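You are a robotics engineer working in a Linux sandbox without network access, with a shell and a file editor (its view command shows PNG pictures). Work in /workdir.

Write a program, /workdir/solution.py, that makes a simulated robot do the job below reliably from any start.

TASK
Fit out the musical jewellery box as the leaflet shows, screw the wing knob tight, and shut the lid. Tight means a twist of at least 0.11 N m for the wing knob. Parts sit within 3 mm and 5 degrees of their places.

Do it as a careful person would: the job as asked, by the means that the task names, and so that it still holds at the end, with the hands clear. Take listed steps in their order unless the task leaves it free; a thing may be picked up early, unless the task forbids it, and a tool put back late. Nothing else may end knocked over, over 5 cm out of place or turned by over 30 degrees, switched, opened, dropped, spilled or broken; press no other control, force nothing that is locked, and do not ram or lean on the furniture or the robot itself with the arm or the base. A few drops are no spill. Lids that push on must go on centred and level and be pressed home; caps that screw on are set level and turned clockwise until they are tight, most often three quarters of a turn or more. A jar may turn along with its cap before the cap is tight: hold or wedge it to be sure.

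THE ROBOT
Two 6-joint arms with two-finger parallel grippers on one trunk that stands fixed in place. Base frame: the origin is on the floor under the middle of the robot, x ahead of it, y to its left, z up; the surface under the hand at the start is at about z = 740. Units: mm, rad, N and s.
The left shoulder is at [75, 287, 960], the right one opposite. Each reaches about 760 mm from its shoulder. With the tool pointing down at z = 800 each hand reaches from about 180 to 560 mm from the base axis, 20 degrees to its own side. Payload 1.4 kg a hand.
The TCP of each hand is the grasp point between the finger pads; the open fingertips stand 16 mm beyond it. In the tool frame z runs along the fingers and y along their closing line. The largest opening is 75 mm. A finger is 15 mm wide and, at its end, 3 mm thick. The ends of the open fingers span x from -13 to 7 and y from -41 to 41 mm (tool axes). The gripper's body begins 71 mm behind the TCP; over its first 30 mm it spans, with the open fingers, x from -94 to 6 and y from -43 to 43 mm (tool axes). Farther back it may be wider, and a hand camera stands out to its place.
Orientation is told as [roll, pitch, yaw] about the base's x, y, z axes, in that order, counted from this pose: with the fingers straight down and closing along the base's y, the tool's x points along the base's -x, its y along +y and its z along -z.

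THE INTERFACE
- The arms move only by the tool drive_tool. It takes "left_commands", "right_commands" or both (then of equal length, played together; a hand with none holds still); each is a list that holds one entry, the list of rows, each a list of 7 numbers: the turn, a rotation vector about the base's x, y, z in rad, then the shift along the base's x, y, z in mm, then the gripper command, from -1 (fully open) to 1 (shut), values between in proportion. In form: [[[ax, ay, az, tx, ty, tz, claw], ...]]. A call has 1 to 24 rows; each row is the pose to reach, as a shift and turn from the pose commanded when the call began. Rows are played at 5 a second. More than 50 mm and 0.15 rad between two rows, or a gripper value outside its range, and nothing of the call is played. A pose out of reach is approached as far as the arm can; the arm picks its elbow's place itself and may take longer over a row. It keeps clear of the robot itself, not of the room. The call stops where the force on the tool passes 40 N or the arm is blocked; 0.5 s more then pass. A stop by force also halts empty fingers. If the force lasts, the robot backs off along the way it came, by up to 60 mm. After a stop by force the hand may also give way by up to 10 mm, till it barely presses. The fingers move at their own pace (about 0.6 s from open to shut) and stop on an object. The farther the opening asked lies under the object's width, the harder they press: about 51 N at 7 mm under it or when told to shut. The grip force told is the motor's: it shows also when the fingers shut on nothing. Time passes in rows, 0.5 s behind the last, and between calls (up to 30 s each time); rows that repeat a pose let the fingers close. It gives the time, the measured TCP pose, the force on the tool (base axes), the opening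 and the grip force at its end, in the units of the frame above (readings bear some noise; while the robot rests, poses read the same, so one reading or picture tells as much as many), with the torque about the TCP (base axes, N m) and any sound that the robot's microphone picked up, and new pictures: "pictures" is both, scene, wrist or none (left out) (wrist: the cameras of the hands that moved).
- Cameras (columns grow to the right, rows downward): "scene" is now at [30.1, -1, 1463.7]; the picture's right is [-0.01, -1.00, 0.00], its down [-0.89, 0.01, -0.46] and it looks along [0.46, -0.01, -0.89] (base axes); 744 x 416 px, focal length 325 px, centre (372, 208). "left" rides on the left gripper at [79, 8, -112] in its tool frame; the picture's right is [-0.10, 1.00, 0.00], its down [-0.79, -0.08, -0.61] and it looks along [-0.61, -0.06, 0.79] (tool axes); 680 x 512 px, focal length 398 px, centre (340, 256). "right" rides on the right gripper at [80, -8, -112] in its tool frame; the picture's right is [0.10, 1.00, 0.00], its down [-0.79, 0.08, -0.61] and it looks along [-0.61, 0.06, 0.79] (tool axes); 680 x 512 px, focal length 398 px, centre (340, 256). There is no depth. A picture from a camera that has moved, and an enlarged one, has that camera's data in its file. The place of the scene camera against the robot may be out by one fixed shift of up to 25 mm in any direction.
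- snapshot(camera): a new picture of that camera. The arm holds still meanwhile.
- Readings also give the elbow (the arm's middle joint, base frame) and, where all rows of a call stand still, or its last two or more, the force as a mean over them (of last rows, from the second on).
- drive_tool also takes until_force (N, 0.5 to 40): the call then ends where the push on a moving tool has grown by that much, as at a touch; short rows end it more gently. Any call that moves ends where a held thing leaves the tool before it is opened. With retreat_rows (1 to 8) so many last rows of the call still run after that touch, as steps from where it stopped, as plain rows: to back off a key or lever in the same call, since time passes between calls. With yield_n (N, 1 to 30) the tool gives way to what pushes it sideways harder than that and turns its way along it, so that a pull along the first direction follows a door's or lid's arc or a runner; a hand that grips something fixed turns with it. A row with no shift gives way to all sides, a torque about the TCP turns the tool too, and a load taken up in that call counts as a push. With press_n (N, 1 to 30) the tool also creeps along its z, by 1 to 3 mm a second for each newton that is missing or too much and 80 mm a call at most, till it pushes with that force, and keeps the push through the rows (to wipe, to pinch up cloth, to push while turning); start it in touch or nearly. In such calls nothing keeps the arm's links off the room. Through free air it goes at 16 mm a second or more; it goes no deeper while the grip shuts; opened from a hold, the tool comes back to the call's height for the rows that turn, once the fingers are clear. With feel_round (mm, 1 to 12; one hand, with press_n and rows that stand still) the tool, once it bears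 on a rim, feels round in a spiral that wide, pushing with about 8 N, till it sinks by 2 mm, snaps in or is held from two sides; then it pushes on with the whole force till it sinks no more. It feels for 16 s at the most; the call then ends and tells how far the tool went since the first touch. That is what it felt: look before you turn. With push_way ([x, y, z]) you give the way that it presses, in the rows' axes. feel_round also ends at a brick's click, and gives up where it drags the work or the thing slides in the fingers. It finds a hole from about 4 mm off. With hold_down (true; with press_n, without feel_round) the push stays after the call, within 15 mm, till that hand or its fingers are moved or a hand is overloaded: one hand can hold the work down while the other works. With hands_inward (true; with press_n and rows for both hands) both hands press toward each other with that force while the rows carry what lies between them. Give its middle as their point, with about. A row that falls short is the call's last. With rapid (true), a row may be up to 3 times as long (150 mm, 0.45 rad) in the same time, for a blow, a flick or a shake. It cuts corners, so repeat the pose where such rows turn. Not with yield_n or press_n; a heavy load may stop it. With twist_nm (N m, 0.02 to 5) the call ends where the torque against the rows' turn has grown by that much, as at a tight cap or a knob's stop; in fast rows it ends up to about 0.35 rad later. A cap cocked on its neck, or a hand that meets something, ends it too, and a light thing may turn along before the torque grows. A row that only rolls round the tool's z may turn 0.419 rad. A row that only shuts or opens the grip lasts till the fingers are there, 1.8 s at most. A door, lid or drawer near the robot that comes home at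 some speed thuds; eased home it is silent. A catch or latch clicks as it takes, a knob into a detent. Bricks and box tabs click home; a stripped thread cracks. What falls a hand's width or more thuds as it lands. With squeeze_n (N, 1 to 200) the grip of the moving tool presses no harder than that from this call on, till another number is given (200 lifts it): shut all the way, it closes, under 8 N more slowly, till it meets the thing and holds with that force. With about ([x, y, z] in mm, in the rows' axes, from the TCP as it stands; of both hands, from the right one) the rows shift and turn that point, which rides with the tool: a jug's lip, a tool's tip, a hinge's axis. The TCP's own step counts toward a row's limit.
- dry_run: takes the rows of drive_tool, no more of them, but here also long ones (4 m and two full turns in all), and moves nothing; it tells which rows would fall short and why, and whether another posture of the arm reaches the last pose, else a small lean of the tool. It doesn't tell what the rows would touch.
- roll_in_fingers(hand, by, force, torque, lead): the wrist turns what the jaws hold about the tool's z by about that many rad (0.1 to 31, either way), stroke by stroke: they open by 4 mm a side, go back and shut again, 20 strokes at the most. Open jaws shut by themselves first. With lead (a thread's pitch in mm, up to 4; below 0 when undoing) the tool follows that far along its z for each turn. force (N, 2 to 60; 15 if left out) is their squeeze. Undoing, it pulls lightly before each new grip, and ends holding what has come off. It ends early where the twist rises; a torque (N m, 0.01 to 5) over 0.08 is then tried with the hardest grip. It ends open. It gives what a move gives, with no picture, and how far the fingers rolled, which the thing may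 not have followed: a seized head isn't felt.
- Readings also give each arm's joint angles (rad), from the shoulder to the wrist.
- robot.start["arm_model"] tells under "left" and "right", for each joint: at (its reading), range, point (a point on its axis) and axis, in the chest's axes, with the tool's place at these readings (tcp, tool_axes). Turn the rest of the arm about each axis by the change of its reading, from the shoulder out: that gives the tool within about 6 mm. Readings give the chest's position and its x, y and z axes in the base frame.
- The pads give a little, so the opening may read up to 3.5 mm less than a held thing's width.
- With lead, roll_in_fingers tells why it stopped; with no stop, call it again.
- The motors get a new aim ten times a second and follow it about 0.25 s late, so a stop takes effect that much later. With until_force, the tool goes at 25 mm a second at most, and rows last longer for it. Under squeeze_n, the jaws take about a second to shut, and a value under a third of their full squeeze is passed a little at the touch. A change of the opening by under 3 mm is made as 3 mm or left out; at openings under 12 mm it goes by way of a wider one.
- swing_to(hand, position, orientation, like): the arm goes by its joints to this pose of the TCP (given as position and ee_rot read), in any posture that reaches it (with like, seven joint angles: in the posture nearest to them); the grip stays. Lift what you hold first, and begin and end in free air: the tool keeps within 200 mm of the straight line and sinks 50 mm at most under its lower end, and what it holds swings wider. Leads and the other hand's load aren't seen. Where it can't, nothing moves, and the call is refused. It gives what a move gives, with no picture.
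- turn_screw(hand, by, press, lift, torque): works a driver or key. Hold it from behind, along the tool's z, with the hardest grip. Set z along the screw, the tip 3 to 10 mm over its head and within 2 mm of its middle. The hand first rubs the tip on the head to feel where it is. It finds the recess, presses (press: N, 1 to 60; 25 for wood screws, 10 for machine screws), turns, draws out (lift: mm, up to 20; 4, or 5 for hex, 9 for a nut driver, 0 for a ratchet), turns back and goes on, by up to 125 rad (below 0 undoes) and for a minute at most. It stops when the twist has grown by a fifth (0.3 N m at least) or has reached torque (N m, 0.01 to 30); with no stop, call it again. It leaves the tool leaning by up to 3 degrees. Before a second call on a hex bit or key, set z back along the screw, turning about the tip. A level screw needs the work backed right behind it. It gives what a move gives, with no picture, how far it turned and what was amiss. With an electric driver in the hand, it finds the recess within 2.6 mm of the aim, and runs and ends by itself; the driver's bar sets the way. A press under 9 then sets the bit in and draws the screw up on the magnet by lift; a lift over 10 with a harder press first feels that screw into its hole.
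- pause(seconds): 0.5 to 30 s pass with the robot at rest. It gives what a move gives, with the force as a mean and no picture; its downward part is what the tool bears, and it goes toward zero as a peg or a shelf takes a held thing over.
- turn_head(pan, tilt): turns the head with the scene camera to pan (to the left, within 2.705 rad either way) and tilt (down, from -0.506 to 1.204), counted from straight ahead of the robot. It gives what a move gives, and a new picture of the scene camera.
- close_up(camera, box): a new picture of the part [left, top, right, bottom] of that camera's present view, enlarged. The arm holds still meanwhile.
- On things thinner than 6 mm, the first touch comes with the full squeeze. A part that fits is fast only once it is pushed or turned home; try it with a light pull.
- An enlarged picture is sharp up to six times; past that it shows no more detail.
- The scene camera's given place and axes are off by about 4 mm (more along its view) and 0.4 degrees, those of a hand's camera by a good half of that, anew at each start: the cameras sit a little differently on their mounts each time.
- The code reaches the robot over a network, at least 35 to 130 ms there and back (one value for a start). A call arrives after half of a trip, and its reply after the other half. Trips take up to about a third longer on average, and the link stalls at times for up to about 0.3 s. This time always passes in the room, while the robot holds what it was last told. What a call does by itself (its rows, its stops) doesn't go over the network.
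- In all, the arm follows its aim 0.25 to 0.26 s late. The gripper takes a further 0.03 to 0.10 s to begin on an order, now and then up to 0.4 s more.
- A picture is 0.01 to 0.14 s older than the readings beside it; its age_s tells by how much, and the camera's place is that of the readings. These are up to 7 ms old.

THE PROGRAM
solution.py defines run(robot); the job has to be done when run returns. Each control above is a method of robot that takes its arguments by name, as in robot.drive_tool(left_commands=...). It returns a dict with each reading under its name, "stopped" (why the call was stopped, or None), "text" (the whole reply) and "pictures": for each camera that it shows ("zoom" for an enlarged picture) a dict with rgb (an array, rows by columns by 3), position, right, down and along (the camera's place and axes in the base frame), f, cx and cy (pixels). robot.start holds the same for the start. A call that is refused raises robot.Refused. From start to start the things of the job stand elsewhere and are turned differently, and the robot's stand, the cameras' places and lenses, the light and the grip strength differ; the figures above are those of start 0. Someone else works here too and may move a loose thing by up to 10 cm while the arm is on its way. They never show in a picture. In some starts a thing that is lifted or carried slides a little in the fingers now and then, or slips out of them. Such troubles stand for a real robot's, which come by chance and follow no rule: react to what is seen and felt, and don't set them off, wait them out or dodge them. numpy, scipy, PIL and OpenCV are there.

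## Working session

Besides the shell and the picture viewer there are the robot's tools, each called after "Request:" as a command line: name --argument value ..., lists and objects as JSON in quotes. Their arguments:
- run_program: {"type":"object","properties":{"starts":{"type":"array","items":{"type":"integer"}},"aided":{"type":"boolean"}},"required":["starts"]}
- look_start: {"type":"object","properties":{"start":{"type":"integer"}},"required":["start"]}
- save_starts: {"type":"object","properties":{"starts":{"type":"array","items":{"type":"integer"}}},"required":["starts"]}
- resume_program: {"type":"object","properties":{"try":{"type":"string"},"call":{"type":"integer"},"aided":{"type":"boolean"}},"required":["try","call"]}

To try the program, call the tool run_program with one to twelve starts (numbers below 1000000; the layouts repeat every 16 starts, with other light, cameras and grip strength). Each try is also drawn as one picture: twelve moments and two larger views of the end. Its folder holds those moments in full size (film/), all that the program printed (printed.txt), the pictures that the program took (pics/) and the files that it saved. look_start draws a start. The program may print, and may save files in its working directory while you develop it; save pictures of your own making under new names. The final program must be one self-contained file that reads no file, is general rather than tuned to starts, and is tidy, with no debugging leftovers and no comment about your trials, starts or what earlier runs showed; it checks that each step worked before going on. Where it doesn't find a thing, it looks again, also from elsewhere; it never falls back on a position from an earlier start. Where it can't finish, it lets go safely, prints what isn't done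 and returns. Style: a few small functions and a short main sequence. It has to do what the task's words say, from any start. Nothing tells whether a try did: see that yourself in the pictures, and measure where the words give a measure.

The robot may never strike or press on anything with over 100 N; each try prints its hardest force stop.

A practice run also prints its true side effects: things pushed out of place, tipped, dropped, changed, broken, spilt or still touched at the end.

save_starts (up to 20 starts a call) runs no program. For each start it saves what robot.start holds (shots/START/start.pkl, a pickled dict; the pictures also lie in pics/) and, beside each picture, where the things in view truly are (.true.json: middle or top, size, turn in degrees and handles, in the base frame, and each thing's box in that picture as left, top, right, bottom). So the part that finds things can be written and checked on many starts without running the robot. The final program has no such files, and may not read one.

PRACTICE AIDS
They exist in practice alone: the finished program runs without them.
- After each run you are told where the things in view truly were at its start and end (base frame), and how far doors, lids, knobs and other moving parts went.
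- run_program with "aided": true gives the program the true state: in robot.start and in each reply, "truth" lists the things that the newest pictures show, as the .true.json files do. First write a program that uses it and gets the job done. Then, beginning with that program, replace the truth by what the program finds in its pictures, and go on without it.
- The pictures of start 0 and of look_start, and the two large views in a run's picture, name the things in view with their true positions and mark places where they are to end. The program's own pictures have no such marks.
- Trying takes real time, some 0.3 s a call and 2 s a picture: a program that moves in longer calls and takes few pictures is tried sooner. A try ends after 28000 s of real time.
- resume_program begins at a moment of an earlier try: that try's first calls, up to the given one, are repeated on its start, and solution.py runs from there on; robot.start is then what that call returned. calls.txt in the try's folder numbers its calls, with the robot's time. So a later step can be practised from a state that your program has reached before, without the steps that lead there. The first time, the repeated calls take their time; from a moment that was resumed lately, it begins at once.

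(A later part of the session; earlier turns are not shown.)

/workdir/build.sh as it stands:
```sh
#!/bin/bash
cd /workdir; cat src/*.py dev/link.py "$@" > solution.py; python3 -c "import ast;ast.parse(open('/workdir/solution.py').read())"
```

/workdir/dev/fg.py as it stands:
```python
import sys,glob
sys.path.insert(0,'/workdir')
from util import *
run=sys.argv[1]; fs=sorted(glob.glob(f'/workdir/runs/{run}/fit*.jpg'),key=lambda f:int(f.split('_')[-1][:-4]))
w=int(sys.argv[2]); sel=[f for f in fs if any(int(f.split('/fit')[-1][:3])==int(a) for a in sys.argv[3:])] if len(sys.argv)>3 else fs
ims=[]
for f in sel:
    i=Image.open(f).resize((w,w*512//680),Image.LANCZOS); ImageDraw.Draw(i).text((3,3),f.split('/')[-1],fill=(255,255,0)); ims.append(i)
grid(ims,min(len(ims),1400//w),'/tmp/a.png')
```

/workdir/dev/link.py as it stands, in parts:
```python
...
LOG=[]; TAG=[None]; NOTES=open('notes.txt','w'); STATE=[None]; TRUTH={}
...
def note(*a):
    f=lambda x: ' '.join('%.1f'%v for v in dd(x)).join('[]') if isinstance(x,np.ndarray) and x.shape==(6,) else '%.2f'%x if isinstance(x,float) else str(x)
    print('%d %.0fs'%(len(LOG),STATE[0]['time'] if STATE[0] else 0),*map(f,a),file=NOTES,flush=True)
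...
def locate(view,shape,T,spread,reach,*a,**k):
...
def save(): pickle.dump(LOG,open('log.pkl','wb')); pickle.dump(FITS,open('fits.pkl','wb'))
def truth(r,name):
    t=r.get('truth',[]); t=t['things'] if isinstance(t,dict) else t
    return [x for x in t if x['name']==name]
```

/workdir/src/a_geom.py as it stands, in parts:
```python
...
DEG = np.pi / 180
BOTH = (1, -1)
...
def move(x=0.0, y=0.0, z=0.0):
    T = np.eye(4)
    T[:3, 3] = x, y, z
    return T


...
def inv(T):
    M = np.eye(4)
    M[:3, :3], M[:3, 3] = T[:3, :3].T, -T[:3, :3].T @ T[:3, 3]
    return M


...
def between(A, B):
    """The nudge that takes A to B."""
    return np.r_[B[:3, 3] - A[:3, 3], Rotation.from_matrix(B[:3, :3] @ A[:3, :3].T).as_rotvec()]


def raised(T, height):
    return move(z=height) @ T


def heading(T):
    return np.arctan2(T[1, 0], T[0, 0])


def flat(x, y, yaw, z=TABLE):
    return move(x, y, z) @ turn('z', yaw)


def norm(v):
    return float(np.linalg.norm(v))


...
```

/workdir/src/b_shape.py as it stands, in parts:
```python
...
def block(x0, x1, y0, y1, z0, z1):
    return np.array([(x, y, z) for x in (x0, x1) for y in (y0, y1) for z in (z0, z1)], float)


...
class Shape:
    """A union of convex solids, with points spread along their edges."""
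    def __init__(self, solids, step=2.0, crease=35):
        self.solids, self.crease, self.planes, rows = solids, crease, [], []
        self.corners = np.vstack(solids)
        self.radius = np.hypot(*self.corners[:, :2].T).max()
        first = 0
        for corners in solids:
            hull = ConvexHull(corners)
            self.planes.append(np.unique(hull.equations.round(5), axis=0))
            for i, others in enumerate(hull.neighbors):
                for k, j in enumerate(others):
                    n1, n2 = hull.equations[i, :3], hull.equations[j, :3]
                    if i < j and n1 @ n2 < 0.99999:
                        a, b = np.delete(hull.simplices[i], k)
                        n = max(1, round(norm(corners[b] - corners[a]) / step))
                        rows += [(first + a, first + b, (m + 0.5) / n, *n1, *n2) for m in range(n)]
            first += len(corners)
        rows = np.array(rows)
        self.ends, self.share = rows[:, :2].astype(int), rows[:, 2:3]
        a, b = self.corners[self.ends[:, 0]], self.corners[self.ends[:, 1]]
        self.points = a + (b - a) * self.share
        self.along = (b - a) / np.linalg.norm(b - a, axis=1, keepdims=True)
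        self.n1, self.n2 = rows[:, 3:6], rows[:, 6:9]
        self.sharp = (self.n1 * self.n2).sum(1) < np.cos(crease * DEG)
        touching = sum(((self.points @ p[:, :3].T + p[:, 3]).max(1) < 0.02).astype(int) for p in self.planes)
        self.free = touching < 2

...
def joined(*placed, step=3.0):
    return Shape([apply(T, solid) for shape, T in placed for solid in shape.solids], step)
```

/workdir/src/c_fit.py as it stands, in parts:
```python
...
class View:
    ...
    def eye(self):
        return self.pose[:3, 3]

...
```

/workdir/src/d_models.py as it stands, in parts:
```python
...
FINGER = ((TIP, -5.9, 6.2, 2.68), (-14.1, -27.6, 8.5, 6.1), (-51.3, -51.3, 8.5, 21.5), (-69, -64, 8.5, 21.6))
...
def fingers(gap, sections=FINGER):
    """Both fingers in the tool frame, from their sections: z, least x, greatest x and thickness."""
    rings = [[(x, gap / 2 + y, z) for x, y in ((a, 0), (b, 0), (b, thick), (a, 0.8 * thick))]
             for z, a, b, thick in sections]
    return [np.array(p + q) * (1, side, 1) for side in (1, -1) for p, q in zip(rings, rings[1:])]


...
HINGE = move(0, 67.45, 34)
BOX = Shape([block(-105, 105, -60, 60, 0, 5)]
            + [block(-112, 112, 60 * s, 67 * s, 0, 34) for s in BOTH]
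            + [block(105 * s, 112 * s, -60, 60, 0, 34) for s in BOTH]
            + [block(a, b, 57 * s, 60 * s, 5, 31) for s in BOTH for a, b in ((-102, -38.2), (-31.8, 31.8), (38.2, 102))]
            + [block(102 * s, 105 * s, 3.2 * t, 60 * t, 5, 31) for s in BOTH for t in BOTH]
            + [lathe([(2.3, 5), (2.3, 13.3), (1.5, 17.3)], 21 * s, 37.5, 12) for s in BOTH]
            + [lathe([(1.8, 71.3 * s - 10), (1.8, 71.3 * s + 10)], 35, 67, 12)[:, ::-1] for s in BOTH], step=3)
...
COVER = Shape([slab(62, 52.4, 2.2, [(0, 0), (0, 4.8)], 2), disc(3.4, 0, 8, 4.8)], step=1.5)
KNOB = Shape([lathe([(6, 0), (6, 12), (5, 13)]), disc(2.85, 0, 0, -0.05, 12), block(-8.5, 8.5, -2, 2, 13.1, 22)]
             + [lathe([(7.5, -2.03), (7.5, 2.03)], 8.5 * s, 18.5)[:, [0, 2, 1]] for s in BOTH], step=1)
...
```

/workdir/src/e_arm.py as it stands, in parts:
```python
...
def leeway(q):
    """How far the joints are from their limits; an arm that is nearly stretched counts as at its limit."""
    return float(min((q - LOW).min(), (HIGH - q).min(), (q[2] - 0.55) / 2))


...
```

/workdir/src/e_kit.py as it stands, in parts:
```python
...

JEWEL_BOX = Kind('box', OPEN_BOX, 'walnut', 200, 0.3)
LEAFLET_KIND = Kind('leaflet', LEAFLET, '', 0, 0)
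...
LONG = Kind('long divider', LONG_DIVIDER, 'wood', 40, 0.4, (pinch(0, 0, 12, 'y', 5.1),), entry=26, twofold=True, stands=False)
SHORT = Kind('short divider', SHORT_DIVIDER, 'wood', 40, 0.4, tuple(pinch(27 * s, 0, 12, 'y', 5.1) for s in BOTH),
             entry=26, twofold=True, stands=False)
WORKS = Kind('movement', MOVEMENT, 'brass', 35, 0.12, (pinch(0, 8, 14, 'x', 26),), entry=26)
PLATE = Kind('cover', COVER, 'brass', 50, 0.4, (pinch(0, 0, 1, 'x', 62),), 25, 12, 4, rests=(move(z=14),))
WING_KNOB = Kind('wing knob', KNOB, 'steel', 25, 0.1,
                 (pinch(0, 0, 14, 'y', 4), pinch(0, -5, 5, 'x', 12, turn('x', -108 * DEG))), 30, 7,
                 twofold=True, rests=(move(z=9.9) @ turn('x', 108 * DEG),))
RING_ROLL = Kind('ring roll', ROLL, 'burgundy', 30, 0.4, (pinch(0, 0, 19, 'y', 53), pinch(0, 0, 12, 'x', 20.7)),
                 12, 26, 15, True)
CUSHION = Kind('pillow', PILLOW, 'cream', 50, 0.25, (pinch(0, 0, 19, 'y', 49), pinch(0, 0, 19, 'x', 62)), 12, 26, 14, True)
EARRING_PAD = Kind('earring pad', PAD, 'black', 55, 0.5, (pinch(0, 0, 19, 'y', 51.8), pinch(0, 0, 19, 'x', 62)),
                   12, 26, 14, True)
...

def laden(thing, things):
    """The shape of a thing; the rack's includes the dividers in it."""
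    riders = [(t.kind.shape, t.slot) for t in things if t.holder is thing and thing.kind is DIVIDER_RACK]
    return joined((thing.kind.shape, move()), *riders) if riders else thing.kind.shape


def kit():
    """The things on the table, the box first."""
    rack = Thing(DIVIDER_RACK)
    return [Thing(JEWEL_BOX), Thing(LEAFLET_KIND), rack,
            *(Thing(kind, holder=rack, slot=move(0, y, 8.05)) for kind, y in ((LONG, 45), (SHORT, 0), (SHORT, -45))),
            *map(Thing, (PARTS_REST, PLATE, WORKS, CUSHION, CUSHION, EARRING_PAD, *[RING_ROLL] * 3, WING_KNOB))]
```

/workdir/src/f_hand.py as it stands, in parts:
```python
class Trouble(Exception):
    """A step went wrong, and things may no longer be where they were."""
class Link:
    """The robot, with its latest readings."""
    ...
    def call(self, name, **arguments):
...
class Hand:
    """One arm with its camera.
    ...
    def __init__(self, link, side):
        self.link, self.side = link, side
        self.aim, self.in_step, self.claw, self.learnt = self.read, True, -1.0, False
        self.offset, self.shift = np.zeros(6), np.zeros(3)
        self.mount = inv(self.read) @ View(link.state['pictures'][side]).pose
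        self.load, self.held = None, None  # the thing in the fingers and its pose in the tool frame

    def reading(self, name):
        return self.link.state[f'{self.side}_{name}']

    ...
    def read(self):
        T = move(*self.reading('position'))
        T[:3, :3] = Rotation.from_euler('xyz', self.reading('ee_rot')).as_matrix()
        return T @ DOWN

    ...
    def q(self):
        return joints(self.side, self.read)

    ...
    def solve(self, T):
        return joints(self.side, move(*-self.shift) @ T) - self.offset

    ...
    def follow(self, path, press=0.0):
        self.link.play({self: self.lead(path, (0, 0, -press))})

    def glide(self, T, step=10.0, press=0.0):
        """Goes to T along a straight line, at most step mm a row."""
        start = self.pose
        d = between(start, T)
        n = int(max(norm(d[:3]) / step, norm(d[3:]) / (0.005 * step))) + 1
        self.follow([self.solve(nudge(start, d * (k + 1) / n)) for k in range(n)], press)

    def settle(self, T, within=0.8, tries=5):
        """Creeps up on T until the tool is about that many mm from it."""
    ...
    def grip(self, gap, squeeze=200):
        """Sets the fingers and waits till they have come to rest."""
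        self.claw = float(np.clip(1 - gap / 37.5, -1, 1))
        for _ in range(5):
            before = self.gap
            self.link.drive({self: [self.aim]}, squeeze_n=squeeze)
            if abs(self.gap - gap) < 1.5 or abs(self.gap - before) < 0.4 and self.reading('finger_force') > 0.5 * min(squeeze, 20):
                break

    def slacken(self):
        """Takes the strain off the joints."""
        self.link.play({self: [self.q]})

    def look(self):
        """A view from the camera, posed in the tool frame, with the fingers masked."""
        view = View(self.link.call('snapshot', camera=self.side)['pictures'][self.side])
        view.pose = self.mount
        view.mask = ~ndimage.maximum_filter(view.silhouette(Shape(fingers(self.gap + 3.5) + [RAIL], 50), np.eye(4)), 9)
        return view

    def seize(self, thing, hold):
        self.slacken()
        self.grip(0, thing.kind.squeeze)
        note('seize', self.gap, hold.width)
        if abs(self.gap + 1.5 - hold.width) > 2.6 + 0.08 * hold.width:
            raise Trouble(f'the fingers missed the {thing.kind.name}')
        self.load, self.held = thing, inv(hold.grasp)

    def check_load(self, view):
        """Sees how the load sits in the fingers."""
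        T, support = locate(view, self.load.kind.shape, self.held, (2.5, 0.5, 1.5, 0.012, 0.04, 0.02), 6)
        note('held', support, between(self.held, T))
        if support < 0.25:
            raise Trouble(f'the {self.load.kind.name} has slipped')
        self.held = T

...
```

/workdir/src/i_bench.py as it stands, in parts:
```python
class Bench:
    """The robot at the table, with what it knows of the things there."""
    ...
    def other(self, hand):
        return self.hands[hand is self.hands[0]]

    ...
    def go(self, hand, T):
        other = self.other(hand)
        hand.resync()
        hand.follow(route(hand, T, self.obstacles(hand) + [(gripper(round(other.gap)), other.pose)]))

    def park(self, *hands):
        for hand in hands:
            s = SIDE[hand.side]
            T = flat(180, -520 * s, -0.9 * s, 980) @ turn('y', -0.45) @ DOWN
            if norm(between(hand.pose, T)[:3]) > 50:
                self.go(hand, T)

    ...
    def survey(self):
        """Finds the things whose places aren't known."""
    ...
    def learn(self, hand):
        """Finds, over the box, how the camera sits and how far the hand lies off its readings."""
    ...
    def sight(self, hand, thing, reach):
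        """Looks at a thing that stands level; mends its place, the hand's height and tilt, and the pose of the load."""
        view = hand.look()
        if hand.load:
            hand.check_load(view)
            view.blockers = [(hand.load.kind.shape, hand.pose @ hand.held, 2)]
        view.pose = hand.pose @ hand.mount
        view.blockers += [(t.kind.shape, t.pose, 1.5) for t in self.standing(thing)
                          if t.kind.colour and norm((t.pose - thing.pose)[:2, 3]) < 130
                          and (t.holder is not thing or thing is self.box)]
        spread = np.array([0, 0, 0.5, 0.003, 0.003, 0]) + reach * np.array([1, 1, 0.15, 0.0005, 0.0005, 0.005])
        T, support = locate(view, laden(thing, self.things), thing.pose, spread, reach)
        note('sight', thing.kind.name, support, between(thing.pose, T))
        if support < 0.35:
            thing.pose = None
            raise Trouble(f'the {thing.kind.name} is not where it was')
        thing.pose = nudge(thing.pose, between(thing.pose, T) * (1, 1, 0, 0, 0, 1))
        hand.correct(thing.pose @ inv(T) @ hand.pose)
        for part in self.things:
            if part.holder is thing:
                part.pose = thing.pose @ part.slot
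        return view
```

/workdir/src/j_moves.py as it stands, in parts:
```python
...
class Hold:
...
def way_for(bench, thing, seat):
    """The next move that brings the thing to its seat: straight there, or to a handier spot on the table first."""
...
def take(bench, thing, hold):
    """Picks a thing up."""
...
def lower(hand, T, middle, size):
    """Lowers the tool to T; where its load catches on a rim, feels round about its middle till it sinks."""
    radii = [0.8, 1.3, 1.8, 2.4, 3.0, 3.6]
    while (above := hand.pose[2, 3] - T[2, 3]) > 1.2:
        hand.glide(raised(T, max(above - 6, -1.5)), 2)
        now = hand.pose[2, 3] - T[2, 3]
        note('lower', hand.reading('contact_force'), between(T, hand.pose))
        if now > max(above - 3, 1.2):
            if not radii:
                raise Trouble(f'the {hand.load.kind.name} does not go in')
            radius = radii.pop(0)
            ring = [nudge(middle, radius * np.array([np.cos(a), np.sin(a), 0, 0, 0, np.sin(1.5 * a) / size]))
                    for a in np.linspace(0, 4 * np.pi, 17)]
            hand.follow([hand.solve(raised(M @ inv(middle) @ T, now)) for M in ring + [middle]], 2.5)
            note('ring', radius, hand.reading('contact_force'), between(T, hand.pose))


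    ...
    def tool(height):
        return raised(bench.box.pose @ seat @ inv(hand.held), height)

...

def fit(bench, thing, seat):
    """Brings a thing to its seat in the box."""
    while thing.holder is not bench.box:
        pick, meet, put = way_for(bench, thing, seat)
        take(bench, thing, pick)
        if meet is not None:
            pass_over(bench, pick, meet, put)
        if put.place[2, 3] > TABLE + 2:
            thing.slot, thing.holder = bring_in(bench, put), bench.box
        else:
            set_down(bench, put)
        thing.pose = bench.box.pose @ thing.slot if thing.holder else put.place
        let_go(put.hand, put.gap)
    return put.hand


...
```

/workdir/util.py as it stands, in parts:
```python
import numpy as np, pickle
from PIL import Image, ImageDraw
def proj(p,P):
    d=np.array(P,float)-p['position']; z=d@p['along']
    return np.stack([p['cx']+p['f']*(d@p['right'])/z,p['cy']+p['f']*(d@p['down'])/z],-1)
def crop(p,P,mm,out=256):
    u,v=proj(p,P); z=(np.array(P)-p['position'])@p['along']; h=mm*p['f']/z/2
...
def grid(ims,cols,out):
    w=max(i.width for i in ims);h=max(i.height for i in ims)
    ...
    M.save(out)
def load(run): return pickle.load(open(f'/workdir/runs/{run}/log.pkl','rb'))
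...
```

```bash
cd /workdir; python3 -c "
from PIL import Image
import glob
from util import *
f=Image.open('runs/020_start1/film.png'); a=f.crop((694,600,1226,1000))
fs=sorted(glob.glob('runs/020_start1/fit*.jpg'),key=lambda f:int(f.split('_')[-1][:-4]))
sel=[fs[-1],fs[-3]]+[x for x in fs if any(k in x for k in ('fit148','fit153','fit217'))][:4]
grid([i.resize((460,346)) for i in [a]+[Image.open(x) for x in sel[:5]]],3,'/tmp/a.png')
L=load('020_start1'); print([(e['r'].get('right_finger_gap'),e['r'].get('right_finger_force')) for e in L[-5:]])"; grep -e sight -e held runs/020_start1/notes.txt | cut -d' ' -f1,3- | tr '\n' ';' | sed 's/divider//g'
```

```text
[(73.4, 0.0), (73.4, 0.0), (73.4, 0.1), (41.8, 7.6), (41.8, 7.6)]
28 sight rack 0.69 [-2.6 3.5 3.0 0.7 -0.1 -0.0];30 sight long  0.71 [-1.3 1.6 -0.2 0.2 -0.0 0.1];39 held 0.69 [-0.5 0.2 -1.5 -0.5 -0.2 -0.0];42 held 0.75 [0.4 -0.1 -0.4 -0.2 0.1 -0.1];42 sight box 0.81 [-2.5 1.1 -3.9 -0.6 0.4 0.1];44 held 0.78 [0.2 0.0 -0.2 0.0 0.1 -0.0];44 sight box 0.79 [-0.6 1.4 0.1 -0.1 -0.0 0.1];65 sight box 0.79 [0.0 0.0 0.3 0.1 0.0 -0.1];69 sight rack 0.65 [-2.5 -2.4 1.9 -0.0 -0.2 0.1];71 sight short  0.80 [-0.2 0.3 -0.4 0.3 0.1 0.2];81 held 0.63 [-0.1 0.1 -0.5 0.1 -0.1 -0.1];84 held 0.81 [0.6 -0.0 -0.7 0.1 0.3 -0.0];84 sight box 0.79 [-0.3 -1.5 -2.6 -0.3 0.4 -0.0];86 held 0.83 [0.0 -0.0 -0.0 0.0 0.0 0.0];86 sight box 0.78 [0.5 -0.9 0.1 -0.1 -0.1 -0.2];99 sight box 0.77 [-1.3 1.1 0.2 0.1 0.2 0.2];103 sight rack 0.69 [0.1 0.0 3.0 0.3 0.5 -0.0];105 sight short  0.79 [-1.1 0.3 0.6 0.3 -0.3 -0.0];114 held 0.69 [-0.8 0.1 -0.2 -0.1 -0.3 -0.1];117 held 0.81 [0.2 -0.1 -0.2 0.2 0.1 -0.0];117 sight box 0.79 [-1.2 1.7 -2.7 -0.3 0.0 0.1];119 held 0.84 [0.0 0.0 -0.0 0.0 0.0 0.0];119 sight box 0.78 [-0.3 0.3 -0.0 -0.2 -0.1 0.1];131 sight box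 0.78 [-0.6 -0.7 0.2 -0.1 0.3 -0.2];136 sight movement 0.69 [-4.7 -2.5 -0.9 -0.2 0.2 -0.2];138 sight movement 0.72 [-1.3 -0.9 -0.3 -0.2 0.0 0.1];148 held 0.66 [-0.7 -0.0 -1.1 0.0 -0.2 -0.1];152 held 0.70 [0.2 0.0 -0.3 0.0 -0.1 0.1];152 sight box 0.80 [0.2 -1.1 0.4 0.2 -0.0 -0.1];154 held 0.70 [0.1 0.1 -0.2 -0.1 -0.0 -0.0];154 sight box 0.78 [-0.3 0.8 -0.2 0.2 0.0 -0.1];174 sight box 0.77 [-1.0 0.2 0.8 -0.0 0.2 0.2];179 sight cover 0.76 [-2.8 0.0 -2.5 0.4 0.3 -0.5];181 sight cover 0.80 [-0.1 -0.7 -0.2 -0.0 -0.1 0.1];190 held 0.79 [1.6 -0.1 0.3 -0.0 0.2 -0.2];192 held 0.87 [-0.2 0.0 0.2 -0.3 -0.1 -0.2];205 sight cover 0.89 [-3.4 5.8 2.5 0.5 -0.8 -0.3];207 sight cover 0.90 [-2.2 2.9 0.0 0.1 -0.0 0.3];215 held 0.87 [-0.1 -0.1 0.4 -0.1 0.0 0.0];218 held 0.88 [0.4 0.1 -0.5 -0.1 0.4 -0.1];218 sight box 0.78 [1.7 1.0 -2.2 -0.1 0.5 -0.4];220 held 0.87 [-0.0 0.0 0.0 -0.2 0.1 0.0];220 sight box 0.77 [0.4 0.0 0.0 0.0 0.0 -0.1];230 sight box 0.78 [-1.4 3.1 0.5 0.0 0.0 0.2];234 sight ring roll 0.91 [-7.0 3.2 0.2 0.3 -0.5 -0.2];236 sight ring roll 0.91 [-0.3 1.5 -0.0 0.1 -0.0 0.1];
```

View /tmp/a.png

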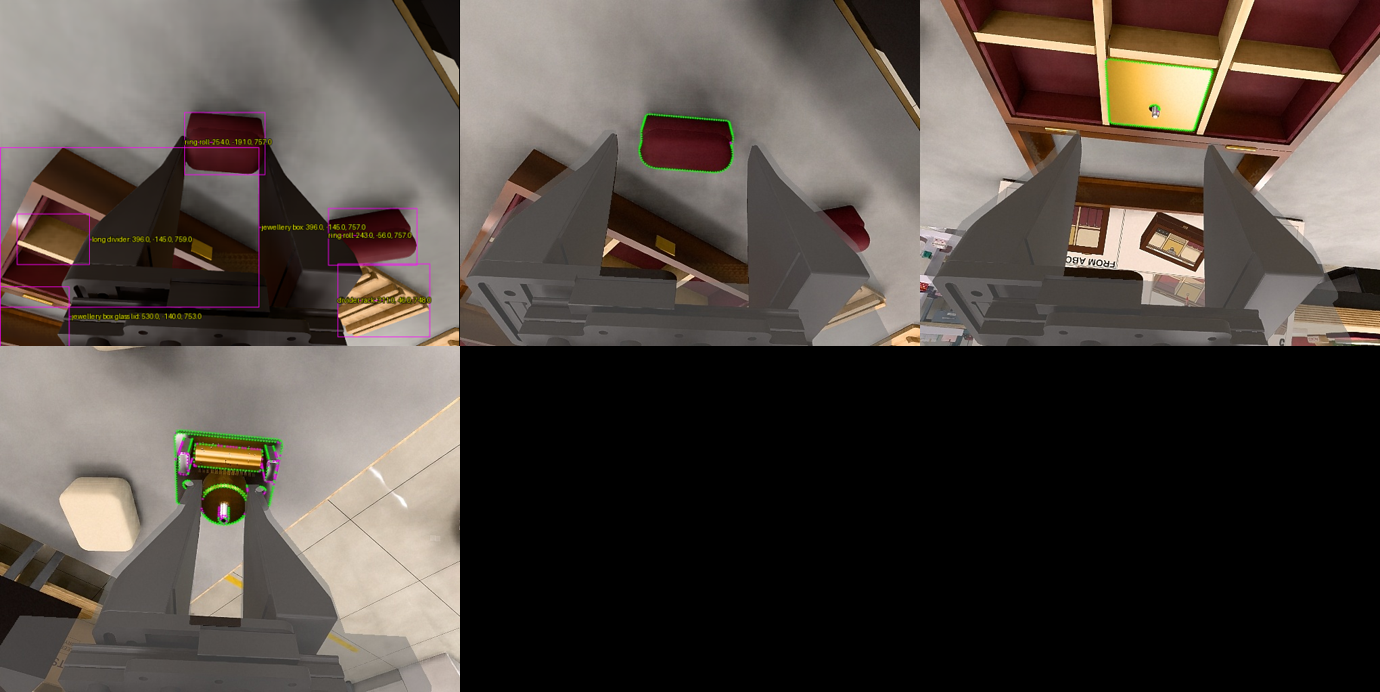

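```bash
cd /workdir; python3 - <<'EOF'
p='/workdir/src/d_models.py'; s=open(p).read()
s=s.replace("block(-105, 105, -60, 60, 0, 5)","block(-105, 105, -60, 60, 0, 6)").replace("60 * s, 5, 31)","60 * s, 6, 31)").replace("60 * t, 5, 31)","60 * t, 6, 31)").replace("[(2.3, 5),","[(2.3, 6),")
s=s.replace("KNOB = Shape(","KNOB = Shape(")
open(p,'w').write(s)
p='/workdir/src/b_shape.py'; s=open(p).read()
s=s.replace("self.solids, self.crease, self.planes, rows = solids, crease, [], []","self.solids, self.step, self.crease, self.planes, rows = solids, step, crease, [], []")
open(p,'w').write(s)
p='/workdir/src/e_kit.py'; s=open(p).read()
a=s.index("STUD =");b=s.index("def laden")
s=s[:a]+'''FLOOR = 6.2
STEPS = [(LONG, move(z=FLOOR)), *((SHORT, flat(35 * s, 0, np.pi / 2, FLOOR)) for s in BOTH), (WORKS, move(0, 29.5, FLOOR)),
         (PLATE, move(0, 29.5, 29.2)), (WING_KNOB, move(0, 37.5, 34)),
         *((RING_ROLL, move(x, -29.7, FLOOR)) for x in (-91, -48.6, -69.8)), (EARRING_PAD, move(69.8, -29.7, FLOOR)),
         *((CUSHION, move(69.8 * s, 29.7, FLOOR)) for s in (-1, 1))]


'''+s[b:]
s=s.replace("12, 26, 15, True","SOFT, 26, 15, True").replace("12, 26, 14, True","SOFT, 26, 14, True").replace("JEWEL_BOX = Kind","SOFT = 5  # the squeeze for things that give\nJEWEL_BOX = Kind")
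open(p,'w').write(s)
p='/workdir/src/f_hand.py'; s=open(p).read()
s=s.replace("""        if abs(self.gap + 1.5 - hold.width) > 2.6 + 0.08 * hold.width:
            raise Trouble(f'the fingers missed the {thing.kind.name}')
        self.load, self.held = thing, inv(hold.grasp)
""","""        shape, soft = thing.kind.shape, thing.kind.squeeze == SOFT
        if not hold.width * (0.6 if soft else 0.92) - 2.5 < self.gap < hold.width + 4:
            raise Trouble(f'the fingers missed the {thing.kind.name}')
        squash = np.eye(3) - soft * (1 - self.gap / hold.width) * np.diag(hold.grasp[:3, 1].round() ** 2)
        self.load, self.held = thing, inv(hold.grasp)
        self.form = Shape([solid @ squash for solid in shape.solids], shape.step, shape.crease)
""")
s=s.replace("locate(view, self.load.kind.shape, self.held","locate(view, self.form, self.held")
s=s.replace("self.load, self.held = None, None  # the thing in the fingers and its pose in the tool frame","self.load = self.held = self.form = None  # the thing in the fingers, its pose in the tool frame and its shape")
s=s.replace("""            if abs(self.gap - gap) < 1.5 or abs(self.gap - before) < 0.4 and self.reading('finger_force') > 0.5 * min(squeeze, 20):""","""            if abs(self.gap - gap) < 1.5 or abs(self.gap - before) < 0.4 and self.reading('finger_force') > 0.3 * min(squeeze, 20):""").replace("for _ in range(5):\n            before","for _ in range(7):\n            before")
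open(p,'w').write(s)
p='/workdir/src/i_bench.py'; s=open(p).read()
s=s.replace("(hand.load.kind.shape, hand.pose @ hand.held, 2)","(hand.form, hand.pose @ hand.held, 2)")
open(p,'w').write(s)
p='/workdir/src/j_moves.py'; s=open(p).read()
s=s.replace("- T[2, 3]) > 1.2:","- T[2, 3]) > 1.6:").replace("if now > max(above - 3, 1.2):","if now > max(above - 2.5, 1.6):")
s=s.replace("def fit(bench",'''def pass_over(bench, pick, meet, put):
    """Passes the load from one hand to the other."""
    giver, taker, thing = pick.hand, put.hand, pick.hand.load
    bench.go(giver, meet @ inv(giver.held))
    giver.check_load(giver.look())
    pose = giver.pose @ giver.held
    shape = joined((giver.form, move()), (Shape(fingers(giver.gap + 1, FINGER[:3]), 50), inv(giver.held)), step=1.5)
    taker.grip(min(put.width + 16, 75))
    bench.go(taker, pose @ put.grasp @ move(z=-70))
    for back, reach in ((45, 15), (18, 4)):
        taker.glide(pose @ put.grasp @ move(z=-back), 6)
        view = taker.look()
        view.pose = taker.pose @ taker.mount
        T, support = locate(view, shape, pose, reach * np.array([0.6, 0.6, 0.6, 0.002, 0.002, 0.002]), reach)
        note('pass', support, between(pose, T))
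        pose = T
        if support < 0.3:
            raise Trouble(f'the {thing.kind.name} is not to be seen in the {giver.side} hand')
    taker.glide(pose @ put.grasp, 3)
    taker.settle(pose @ put.grasp, 1)
    taker.seize(thing, put)
    giver.grip(min(pick.width + 12, 75))
    giver.load = None
    giver.glide(giver.pose @ move(z=-50), 6)
    bench.park(giver)
    taker.check_load(taker.look())


def fit(bench''')
open(p,'w').write(s)
p='/workdir/dev/link.py'; s=open(p).read()
s+='''
CK={}; BASE=[0]
def checkpoint(b,tag):
    CK[tag]=dict(n=len(LOG)+BASE[0],rise=b.rise,spots=b.spots,things=[dict(pose=t.pose,slot=t.slot,fallen=t.fallen,holder=t.holder and b.things.index(t.holder)) for t in b.things],
        hands=[{**{k:v for k,v in vars(h).items() if k not in('link','load','form')},'load':h.load and b.things.index(h.load),'form':h.form and (h.form.solids,h.form.step,h.form.crease)} for h in b.hands])
    note('CHECKPOINT',tag,CK[tag]['n']); pickle.dump(CK,open('ck.pkl','wb'))
def restore(robot,blob):
    import base64,zlib
    cks=pickle.loads(zlib.decompress(base64.b64decode(blob))); b=Bench.__new__(Bench); b.link=Link(robot); b.things=kit(); b.box=b.things[0]; c=cks
    b.rise,b.spots,BASE[0]=c['rise'],c['spots'],c['n']; b.hands=[]
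    for t,d in zip(b.things,c['things']): vars(t).update(d); t.holder=None if d['holder'] is None else b.things[d['holder']]
    for d in c['hands']:
        h=Hand.__new__(Hand); vars(h).update(d); h.link=b.link; h.load=None if d['load'] is None else b.things[d['load']]; h.form=d['form'] and Shape(*d['form']); b.hands.append(h)
    return b
def tell(b,*names):
    r=b.link.call('snapshot',camera='scene')
    note('TRUTH',[{k:v for k,v in t.items() if k not in('name','size','box')} for n in names for t in truth(r,n)])
'''
open(p,'w').write(s)
EOF
cat > dev/blob.py <<'EOF'
import sys,pickle,zlib,base64
c=pickle.load(open(f'/workdir/runs/{sys.argv[1]}/ck.pkl','rb'))[sys.argv[2]]
open('/workdir/dev/_blob.py','w').write('BLOB=%r\n'%base64.b64encode(zlib.compress(pickle.dumps(c))).decode()); print('call',c['n'])
EOF
cat > dev/e11.py <<'EOF'
def run(robot):
    b=Bench(robot)
    try:
        b.survey(); note('missing',[t.kind.name for t in b.things if t.pose is None])
        for h in b.hands: b.learn(h)
        for k,(kind,seat) in enumerate(STEPS):
            checkpoint(b,str(k))
            th=min((t for t in b.things if t.kind is kind and t.holder is not b.box),key=lambda t:norm((t.pose-b.box.pose)[:2,3]))
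            if kind is WING_KNOB:
                pick,meet,put=way_for(b,th,seat); take(b,th,pick); pass_over(b,pick,meet,put); h=put.hand
                slot=inv(b.box.pose)@put.place; tool=lambda z: raised(b.box.pose@slot@inv(h.held),z)
                b.reach(h,tool(0))
                for z,reach in ((30,15),(15,4)): h.glide(tool(z)); b.sight(h,b.box,reach)
                checkpoint(b,'knob'); return
            h=fit(b,th,seat); v=b.sight(h,b.box,6)
            v.blockers=[x for x in v.blockers if x[0] is not kind.shape]+[(BOX,b.box.pose,-1)]; v.pose=h.pose@h.mount
            T,s=locate(v,kind.shape,b.box.pose@th.slot,(2,2,3,.03,.03,.03),4); note('CHECK',s,between(b.box.pose@th.slot,T))
        b.park(*b.hands)
    except Trouble as t: note('TROUBLE',t); print(t)
    finally: save()
EOF
./build.sh dev/e11.py
```

```text
(no output)
```

Request:
run_program --starts '[1,0]' --aided true

```text
start 1: the program ran to its end; ended at 396 s after 258 calls; force stops 0; side effects: music winder is still touched; picture: runs/021_start1/film.png
truly, at the start (base frame, mm): jewellery box middle [396.0, -146.0, 757.0], turned -88.0 degrees; long divider middle [308.0, 95.0, 761.0], turned 4.0 degrees; short divider middle [311.0, 50.0, 761.0], turned 4.0 degrees; short divider middle [314.0, 5.0, 761.0], turned 4.0 degrees; music movement middle [377.0, -442.0, 757.0], turned 125.0 degrees; movement cover middle [295.0, 251.0, 756.0], turned 24.0 degrees; ring roll middle [254.0, -191.0, 757.0], turned -143.0 degrees; ring roll middle [243.0, -56.0, 757.0], turned 59.0 degrees; ring roll middle [198.0, -496.0, 757.0], turned -44.0 degrees; watch pillow middle [405.0, -341.0, 757.0], turned 46.0 degrees; watch pillow middle [251.0, -401.0, 757.0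], turned 40.0 degrees; earring pad middle [512.0, -415.0, 755.0], turned -5.0 degrees; wing knob middle [515.0, 143.0, 746.0], turned -45.0 degrees; divider rack middle [311.0, 50.0, 748.0], turned -86.0 degrees; parts rest middle [318.0, 261.0, 747.0], turned 24.0 degrees; jewellery box glass lid middle [530.0, -141.0, 753.0], turned to 180.0 degrees (shut 0.0, open 180.0)
truly, at the end (base frame, mm): jewellery box middle [396.0, -146.0, 757.0], turned -88.0 degrees; long divider middle [396.0, -146.0, 759.0], turned 92.0 degrees; short divider middle [394.0, -111.0, 759.0], turned 2.0 degrees; short divider middle [397.0, -181.0, 759.0], turned 2.0 degrees; music movement middle [425.0, -145.0, 763.0], turned -88.0 degrees; movement cover middle [425.0, -146.0, 771.0], turned -88.0 degrees; ring roll middle [254.0, -191.0, 757.0], turned -143.0 degrees; ring roll middle [243.0, -56.0, 757.0], turned 59.0 degrees; ring roll middle [198.0, -496.0, 757.0], turned -44.0 degrees; watch pillow middle [405.0, -341.0, 757.0], turned 46.0 degrees; watch pillow middle [251.0, -401.0, 757.0], turned 40.0 degrees; earring pad middle [512.0, -415.0, 755.0], turned -5.0 degrees; wing knob middle [432.0, -145.0, 801.0], turned 92.0 degrees; jewellery box glass lid middle [530.0, -141.0, 753.0], turned to 180.0 degrees (shut 0.0, open 180.0); divider rack middle [311.0, 46.0, 748.0], turned -86.0 degrees; card drawer middle [338.0, 565.0, 755.0], turned -94.0 degrees
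truly, parts that move: jewellery box glass lid turns from 0 (shut) to 180 (open) degrees: 180 at the start, 180 to 180 on the way, 180 at the end

start 0: the program ran to its end; ended at 253 s after 160 calls; force stops 0; side effects: none; picture: runs/021_start0/film.png
truly, at the start (base frame, mm): jewellery box middle [440.0, -55.0, 757.0], turned -90.0 degrees; long divider middle [332.0, 202.0, 761.0], turned 15.0 degrees; short divider middle [344.0, 158.0, 761.0], turned 15.0 degrees; short divider middle [355.0, 115.0, 761.0], turned 15.0 degrees; music movement middle [434.0, -292.0, 757.0], turned 152.0 degrees; movement cover middle [355.0, 349.0, 756.0], turned -22.0 degrees; ring roll middle [604.0, -331.0, 757.0], turned -26.0 degrees; ring roll middle [295.0, -402.0, 757.0], turned -42.0 degrees; ring roll middle [615.0, -398.0, 757.0], turned -105.0 degrees; watch pillow middle [287.0, -101.0, 757.0], turned -46.0 degrees; watch pillow middle [425.0, -212.0, 757.0], turned 14.0 degrees; earring pad middle [579.0, -244.0, 755.0], turned -44.0 degrees; divider rack middle [344.0, 158.0, 748.0], turned -75.0 degrees; jewellery box glass lid middle [575.0, -55.0, 753.0], turned to 180.0 degrees (shut 0.0, open 180.0); parts rest middle [378.0, 339.0, 747.0], turned -22.0 degrees
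truly, at the end (base frame, mm): jewellery box middle [440.0, -55.0, 757.0], turned -90.0 degrees; long divider middle [440.0, -55.0, 759.0], turned -90.0 degrees; short divider middle [440.0, -19.0, 759.0], turned 0.0 degrees; short divider middle [440.0, -90.0, 759.0], turned 0.0 degrees; music movement middle [418.0, -306.0, 757.0], turned 152.0 degrees; movement cover middle [355.0, 349.0, 756.0], turned -22.0 degrees; ring roll middle [604.0, -331.0, 757.0], turned -26.0 degrees; ring roll middle [295.0, -402.0, 757.0], turned -42.0 degrees; watch pillow middle [287.0, -101.0, 757.0], turned -46.0 degrees; watch pillow middle [425.0, -212.0, 757.0], turned 14.0 degrees; earring pad middle [579.0, -244.0, 755.0], turned -44.0 degrees; wing knob middle [509.0, 225.0, 746.0], turned 23.0 degrees; jewellery box glass lid middle [574.0, -55.0, 753.0], turned to 180.0 degrees (shut 0.0, open 180.0); card drawer middle [388.0, 504.0, 755.0], turned -87.0 degrees; card drawer middle [388.0, 615.0, 755.0], turned -94.0 degrees; parts rest middle [378.0, 339.0, 747.0], turned -22.0 degrees
truly, parts that move: jewellery box glass lid turns from 0 (shut) to 180 (open) degrees: 180 at the start, 180 to 180 on the way, 180 at the end
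a move was cut short: stopped in row 7 (right hand): the held thing left the tool; the commanded pose is now the measured one
```

```bash
cd /workdir; grep -A30 "CHECKPOINT 5" runs/021_start1/notes.txt; tail -9 runs/021_start0/notes.txt; tail -3 runs/021_start1/calls.txt | cut -c1-100; python3 dev/fg.py 021_start1 460 $(grep -A30 "CHECKPOINT 5" runs/021_start1/notes.txt | grep -e sight -e held -e pass | cut -d' ' -f1 | sed -n '2p;4,8p')
```

```text
214 323s CHECKPOINT 5 214
214 323s way wing knob 11.08 [('left', 10, 12, 32, 0), ('right', 10, 4, 11, 0)]
219 339s sight wing knob 0.62 [-2.6 3.7 1.3 0.1 -0.1 -0.9]
221 341s sight wing knob 0.54 [0.3 -0.2 -0.6 -0.0 -0.0 0.2]
230 349s seize 11.20 12
233 353s held 0.54 [5.9 0.2 -1.6 -0.1 2.2 1.1]
235 357s held 0.60 [0.8 -0.1 -1.3 0.1 0.8 0.5]
239 365s pass 0.44 [-9.3 3.4 0.4 -0.4 -2.2 2.1]
241 367s pass 0.45 [-0.5 0.7 -0.4 0.2 -0.2 0.1]
249 377s seize 3.10 4
253 386s held 0.70 [-0.5 -0.0 0.4 -0.1 -0.9 -0.2]
256 393s held 0.78 [-0.3 -0.1 0.6 0.1 0.2 0.2]
256 393s sight box 0.85 [0.0 -1.3 -0.4 -0.0 -0.0 -0.0]
258 396s held 0.77 [-0.3 0.0 0.4 0.1 0.0 0.0]
258 396s sight box 0.84 [-0.3 0.4 -0.1 -0.1 -0.0 -0.0]
258 396s CHECKPOINT knob 258
146 227s sight box 0.73 [2.3 1.7 0.4 -0.0 -0.1 0.2]
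146 227s CHECK 0.74 [-0.4 0.8 0.8 0.9 0.1 -0.1]
146 227s CHECKPOINT 3 146
146 227s way movement 5.41 [('right', 0, 26, 46, 0), ('right', 0, 26, 42, 0)]
152 243s sight movement 0.69 [-1.9 -3.1 0.1 -0.7 0.2 0.1]
154 245s sight movement 0.66 [-0.2 0.4 0.0 -0.1 0.1 -0.1]
158 249s seize 24.60 26
159 253s STOPPED stopped in row 7 (right hand): the held thing left the tool; the commanded pose is now the measured one
160 253s TROUBLE a move was cut short: stopped in row 7 (right hand): the held thing left the tool; the commanded pose is now the measured one
256 393.2 s snapshot
257 396.1 s drive_tool
258 396.1 s snapshot
```

View /tmp/a.png

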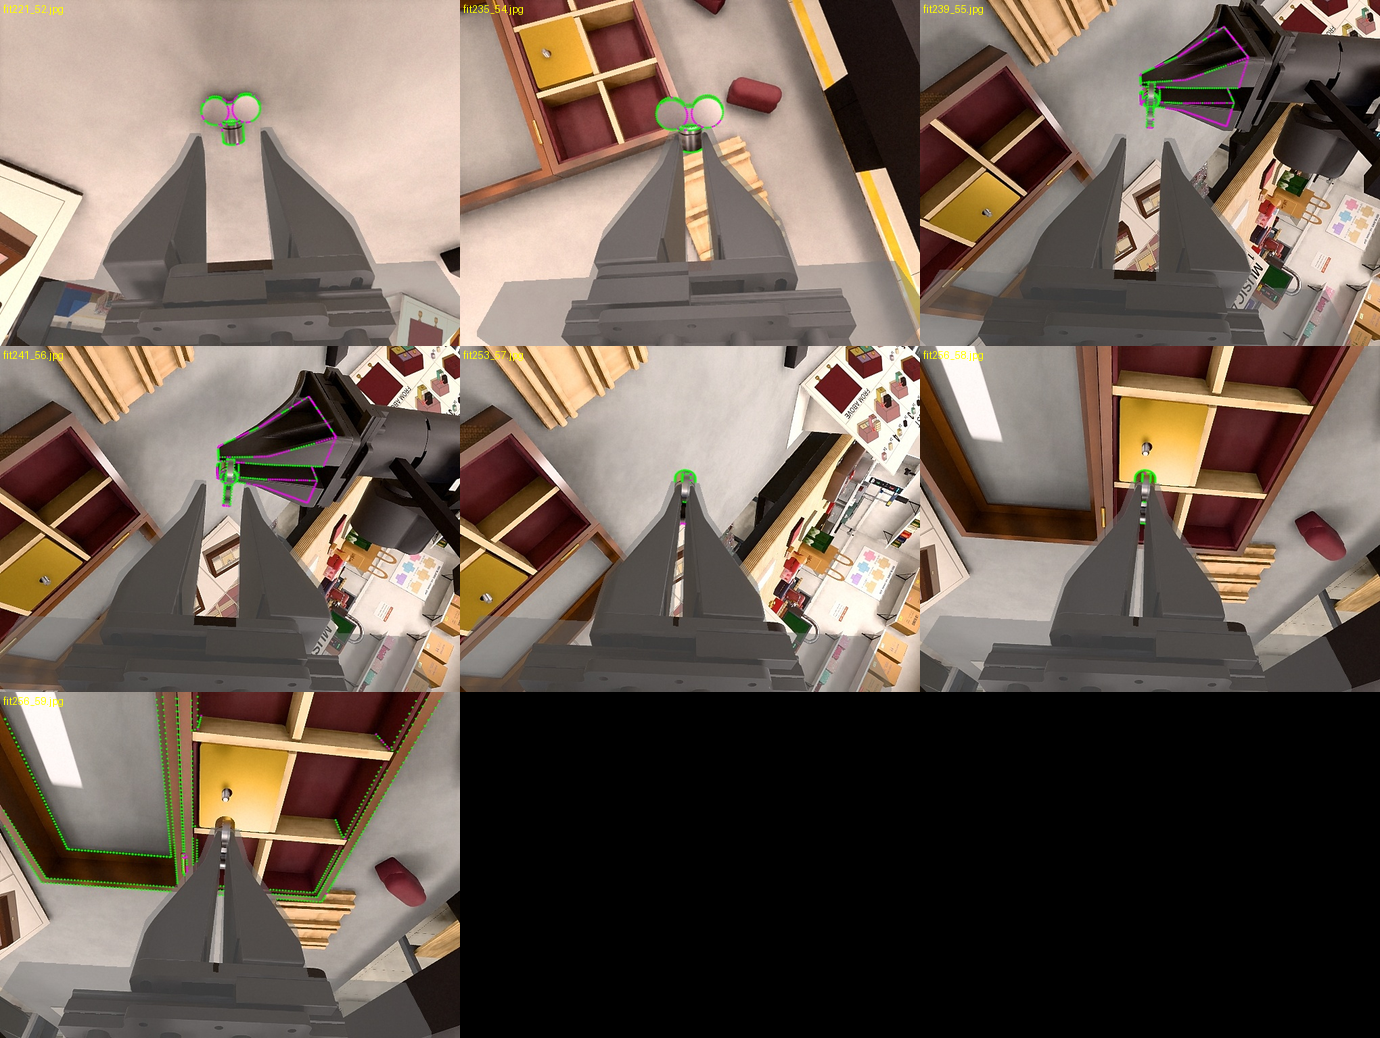

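```bash
cd /workdir; python3 dev/blob.py 021_start1 knob; cat > dev/e12.py <<'EOF'
def run(robot):
    b=restore(robot,BLOB); h=b.hands[1]; L=b.link
    try:
        knob=h.pose@h.held; slot=inv(b.box.pose)@knob; yaw=np.round(heading(slot)/np.pi)*np.pi
        tool=lambda z,a=0: b.box.pose@flat(0,37.5,yaw-a,z)@inv(h.held)
        def show(k):
            K=inv(b.box.pose)@h.pose@h.held; r=L.call('snapshot',camera='right'); t=truth(r,'wing knob'); bx=truth(r,'jewellery box')
            print(k,K[:3,3].round(1),round(heading(K)/DEG),'q5 %.2f'%h.q[5],h.reading('contact_force'),h.reading('torque'),h.gap,t and {k:v for k,v in t[0].items() if k not in('name','size','box','foot_top_z')},bx and bx[0]['yaw'])
        h.glide(tool(45),3); h.settle(tool(45),.6); show('over')
        for z in (42,39,36): h.glide(tool(z),1.5); show(z)
        z=(inv(b.box.pose)@h.pose@h.held)[2,3]
        h.follow([h.solve(tool(z)@move())]*2,3); show('press')
        for r in (1,1.8):
            h.follow([h.solve(move(r*np.cos(a),r*np.sin(a))@tool(z)) for a in np.linspace(0,4*np.pi,17)]+[h.solve(tool(z))],3); show('ring')
        z=(inv(b.box.pose)@h.pose@h.held)[2,3]; print([round(leeway(h.solve(tool(z,a*DEG))),2) for a in range(-180,181,30)])
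        ok=[a for a in range(0,181,15) if all(leeway(h.solve(tool(z,c*DEG)))>.04 for c in range(0,a+1,15))]
        for a in range(0,ok[-1]-29,30):
            h.follow([h.solve(tool(z,c*DEG)) for c in np.linspace(a,a+30,6)[1:]],3); show('turn%d'%(a+30))
        h.slacken(); h.grip(20); h.glide(raised(h.pose,25)); show('off'); L.call('close_up',camera='right',box=[240,100,440,250])
    except Trouble as t: print(t)
    finally: save()
EOF
./build.sh dev/_blob.py dev/e12.py
```

```text
call 258
```

Request:
resume_program --try "021_start1" --call 258 --aided true

```text
start 1: the program ran to its end; ended at 430 s after 35 calls; force stops 0; side effects: none; picture: runs/022_start1/film.png
truly, at the start (base frame, mm): jewellery box middle [396.0, -146.0, 757.0], turned -88.0 degrees; long divider middle [308.0, 95.0, 761.0], turned 4.0 degrees; short divider middle [311.0, 50.0, 761.0], turned 4.0 degrees; short divider middle [314.0, 5.0, 761.0], turned 4.0 degrees; music movement middle [377.0, -442.0, 757.0], turned 125.0 degrees; movement cover middle [295.0, 251.0, 756.0], turned 24.0 degrees; ring roll middle [254.0, -191.0, 757.0], turned -143.0 degrees; ring roll middle [243.0, -56.0, 757.0], turned 59.0 degrees; ring roll middle [198.0, -496.0, 757.0], turned -44.0 degrees; watch pillow middle [405.0, -341.0, 757.0], turned 46.0 degrees; watch pillow middle [251.0, -401.0, 757.0], turned 40.0 degrees; earring pad middle [512.0, -415.0, 755.0], turned -5.0 degrees; wing knob middle [515.0, 143.0, 746.0], turned -45.0 degrees; divider rack middle [311.0, 50.0, 748.0], turned -86.0 degrees; parts rest middle [318.0, 261.0, 747.0], turned 24.0 degrees; jewellery box glass lid middle [530.0, -141.0, 753.0], turned to 180.0 degrees (shut 0.0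, open 180.0)
truly, at the end (base frame, mm): jewellery box middle [396.0, -146.0, 757.0], turned -88.0 degrees; long divider middle [396.0, -146.0, 759.0], turned 92.0 degrees; short divider middle [394.0, -111.0, 759.0], turned 2.0 degrees; short divider middle [397.0, -181.0, 759.0], turned 2.0 degrees; music movement middle [425.0, -145.0, 763.0], turned -89.0 degrees; movement cover middle [426.0, -145.0, 771.0], turned -88.0 degrees; ring roll middle [254.0, -191.0, 757.0], turned -143.0 degrees; ring roll middle [243.0, -56.0, 757.0], turned 59.0 degrees; ring roll middle [198.0, -496.0, 757.0], turned -44.0 degrees; watch pillow middle [405.0, -341.0, 757.0], turned 46.0 degrees; watch pillow middle [251.0, -401.0, 757.0], turned 40.0 degrees; earring pad middle [512.0, -415.0, 755.0], turned -5.0 degrees; wing knob middle [433.0, -145.0, 791.0], turned -87.0 degrees; jewellery box glass lid middle [530.0, -141.0, 753.0], turned to 180.0 degrees (shut 0.0, open 180.0); divider rack middle [311.0, 46.0, 748.0], turned -86.0 degrees; card drawer middle [338.0, 565.0, 755.0], turned -94.0 degrees
truly, parts that move: jewellery box glass lid turns from 0 (shut) to 180 (open) degrees: 180 at the start, 180 to 180 on the way, 180 at the end
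over [-0.1 37.5 45. ] -180 q5 -1.26 [-1.2, -0.6, -0.2] [0.0, -0.05, 0.02] 3.1 {'centre': [434.0, -145.0, 797.0], 'yaw': 92.0, 'tilt': 1} -88.0
42 [-1.2 39.7 44.3] -180 q5 -1.26 [-0.1, 0.0, 0.5] [-0.01, 0.02, -0.01] 3.1 {'centre': [436.0, -144.0, 797.0], 'yaw': 92.0, 'tilt': 1} -88.0
39 [-0.5 37.4 40.2] -180 q5 -1.26 [-1.9, -0.5, 1.9] [0.02, 0.01, 0.0] 3.1 {'centre': [434.0, -145.0, 792.0], 'yaw': 92.0, 'tilt': 1} -88.0
36 [-0.3 37.4 40. ] -180 q5 -1.26 [-1.8, -0.1, 4.3] [0.1, -0.02, 0.0] 3.1 {'centre': [434.0, -145.0, 792.0], 'yaw': 92.0, 'tilt': 1} -88.0
press [-0.7 37.2 40.1] -180 q5 -1.26 [-0.7, 0.8, 2.1] [0.04, -0.04, 0.03] 3.1 {'centre': [433.0, -145.0, 792.0], 'yaw': 92.0, 'tilt': 1} -88.0
ring [-1.2 36.8 39.9] -180 q5 -1.26 [2.5, -0.3, 3.0] [0.08, 0.02, 0.04] 3.1 {'centre': [433.0, -145.0, 792.0], 'yaw': 92.0, 'tilt': 1} -88.0
ring [-1.3 36.7 39.9] -180 q5 -1.26 [2.9, 1.4, 2.4] [0.13, 0.03, 0.05] 3.1 {'centre': [433.0, -145.0, 792.0], 'yaw': 92.0, 'tilt': 1} -88.0
[0.24, -0.3, -0.83, -0.8, -0.27, 0.27, 0.49, 0.49, 0.49, 0.49, 0.49, 0.5, 0.24]
turn30 [-0.  37.8 39.8] 151 q5 -0.76 [-1.2, -0.6, 1.4] [-0.03, 0.02, 0.08] 3.1 {'centre': [434.0, -144.0, 792.0], 'yaw': 63.0, 'tilt': 1} -88.0
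turn60 [ 0.1 38.4 39.8] 121 q5 -0.25 [-0.8, 0.4, 0.5] [0.02, 0.04, 0.06] 3.1 {'centre': [434.0, -144.0, 792.0], 'yaw': 33.0, 'tilt': 1} -88.0
turn90 [ 0.5 38.2 39.4] 91 q5 0.25 [0.7, 0.0, 1.0] [0.13, -0.13, 0.06] 3.1 {'centre': [434.0, -145.0, 791.0], 'yaw': 3.0, 'tilt': 1} -88.0
turn120 [ 1.1 38.3 39.2] 60 q5 0.76 [-1.8, -0.1, 4.6] [0.0, -0.15, 0.07] 3.1 {'centre': [434.0, -145.0, 791.0], 'yaw': -27.0, 'tilt': 0} -88.0
turn150 [ 1.3 37.9 39. ] 31 q5 1.28 [-0.8, -0.1, 4.2] [-0.02, -0.14, 0.04] 3.1 {'centre': [434.0, -145.0, 791.0], 'yaw': -57.0, 'tilt': 0} -88.0
turn180 [-0.2 36.9 38.9] 1 q5 1.81 [1.3, -0.4, 2.0] [-0.09, -0.06, 0.08] 3.1 {'centre': [434.0, -145.0, 791.0], 'yaw': -87.0, 'tilt': 0} -88.0
off [ 0.7 36.1 60.7] 0 q5 1.82 [0.0, 0.4, -1.8] [0.0, -0.08, 0.01] 20.1 {'centre': [433.0, -145.0, 791.0], 'yaw': -87.0, 'tilt': 0} -88.0
```

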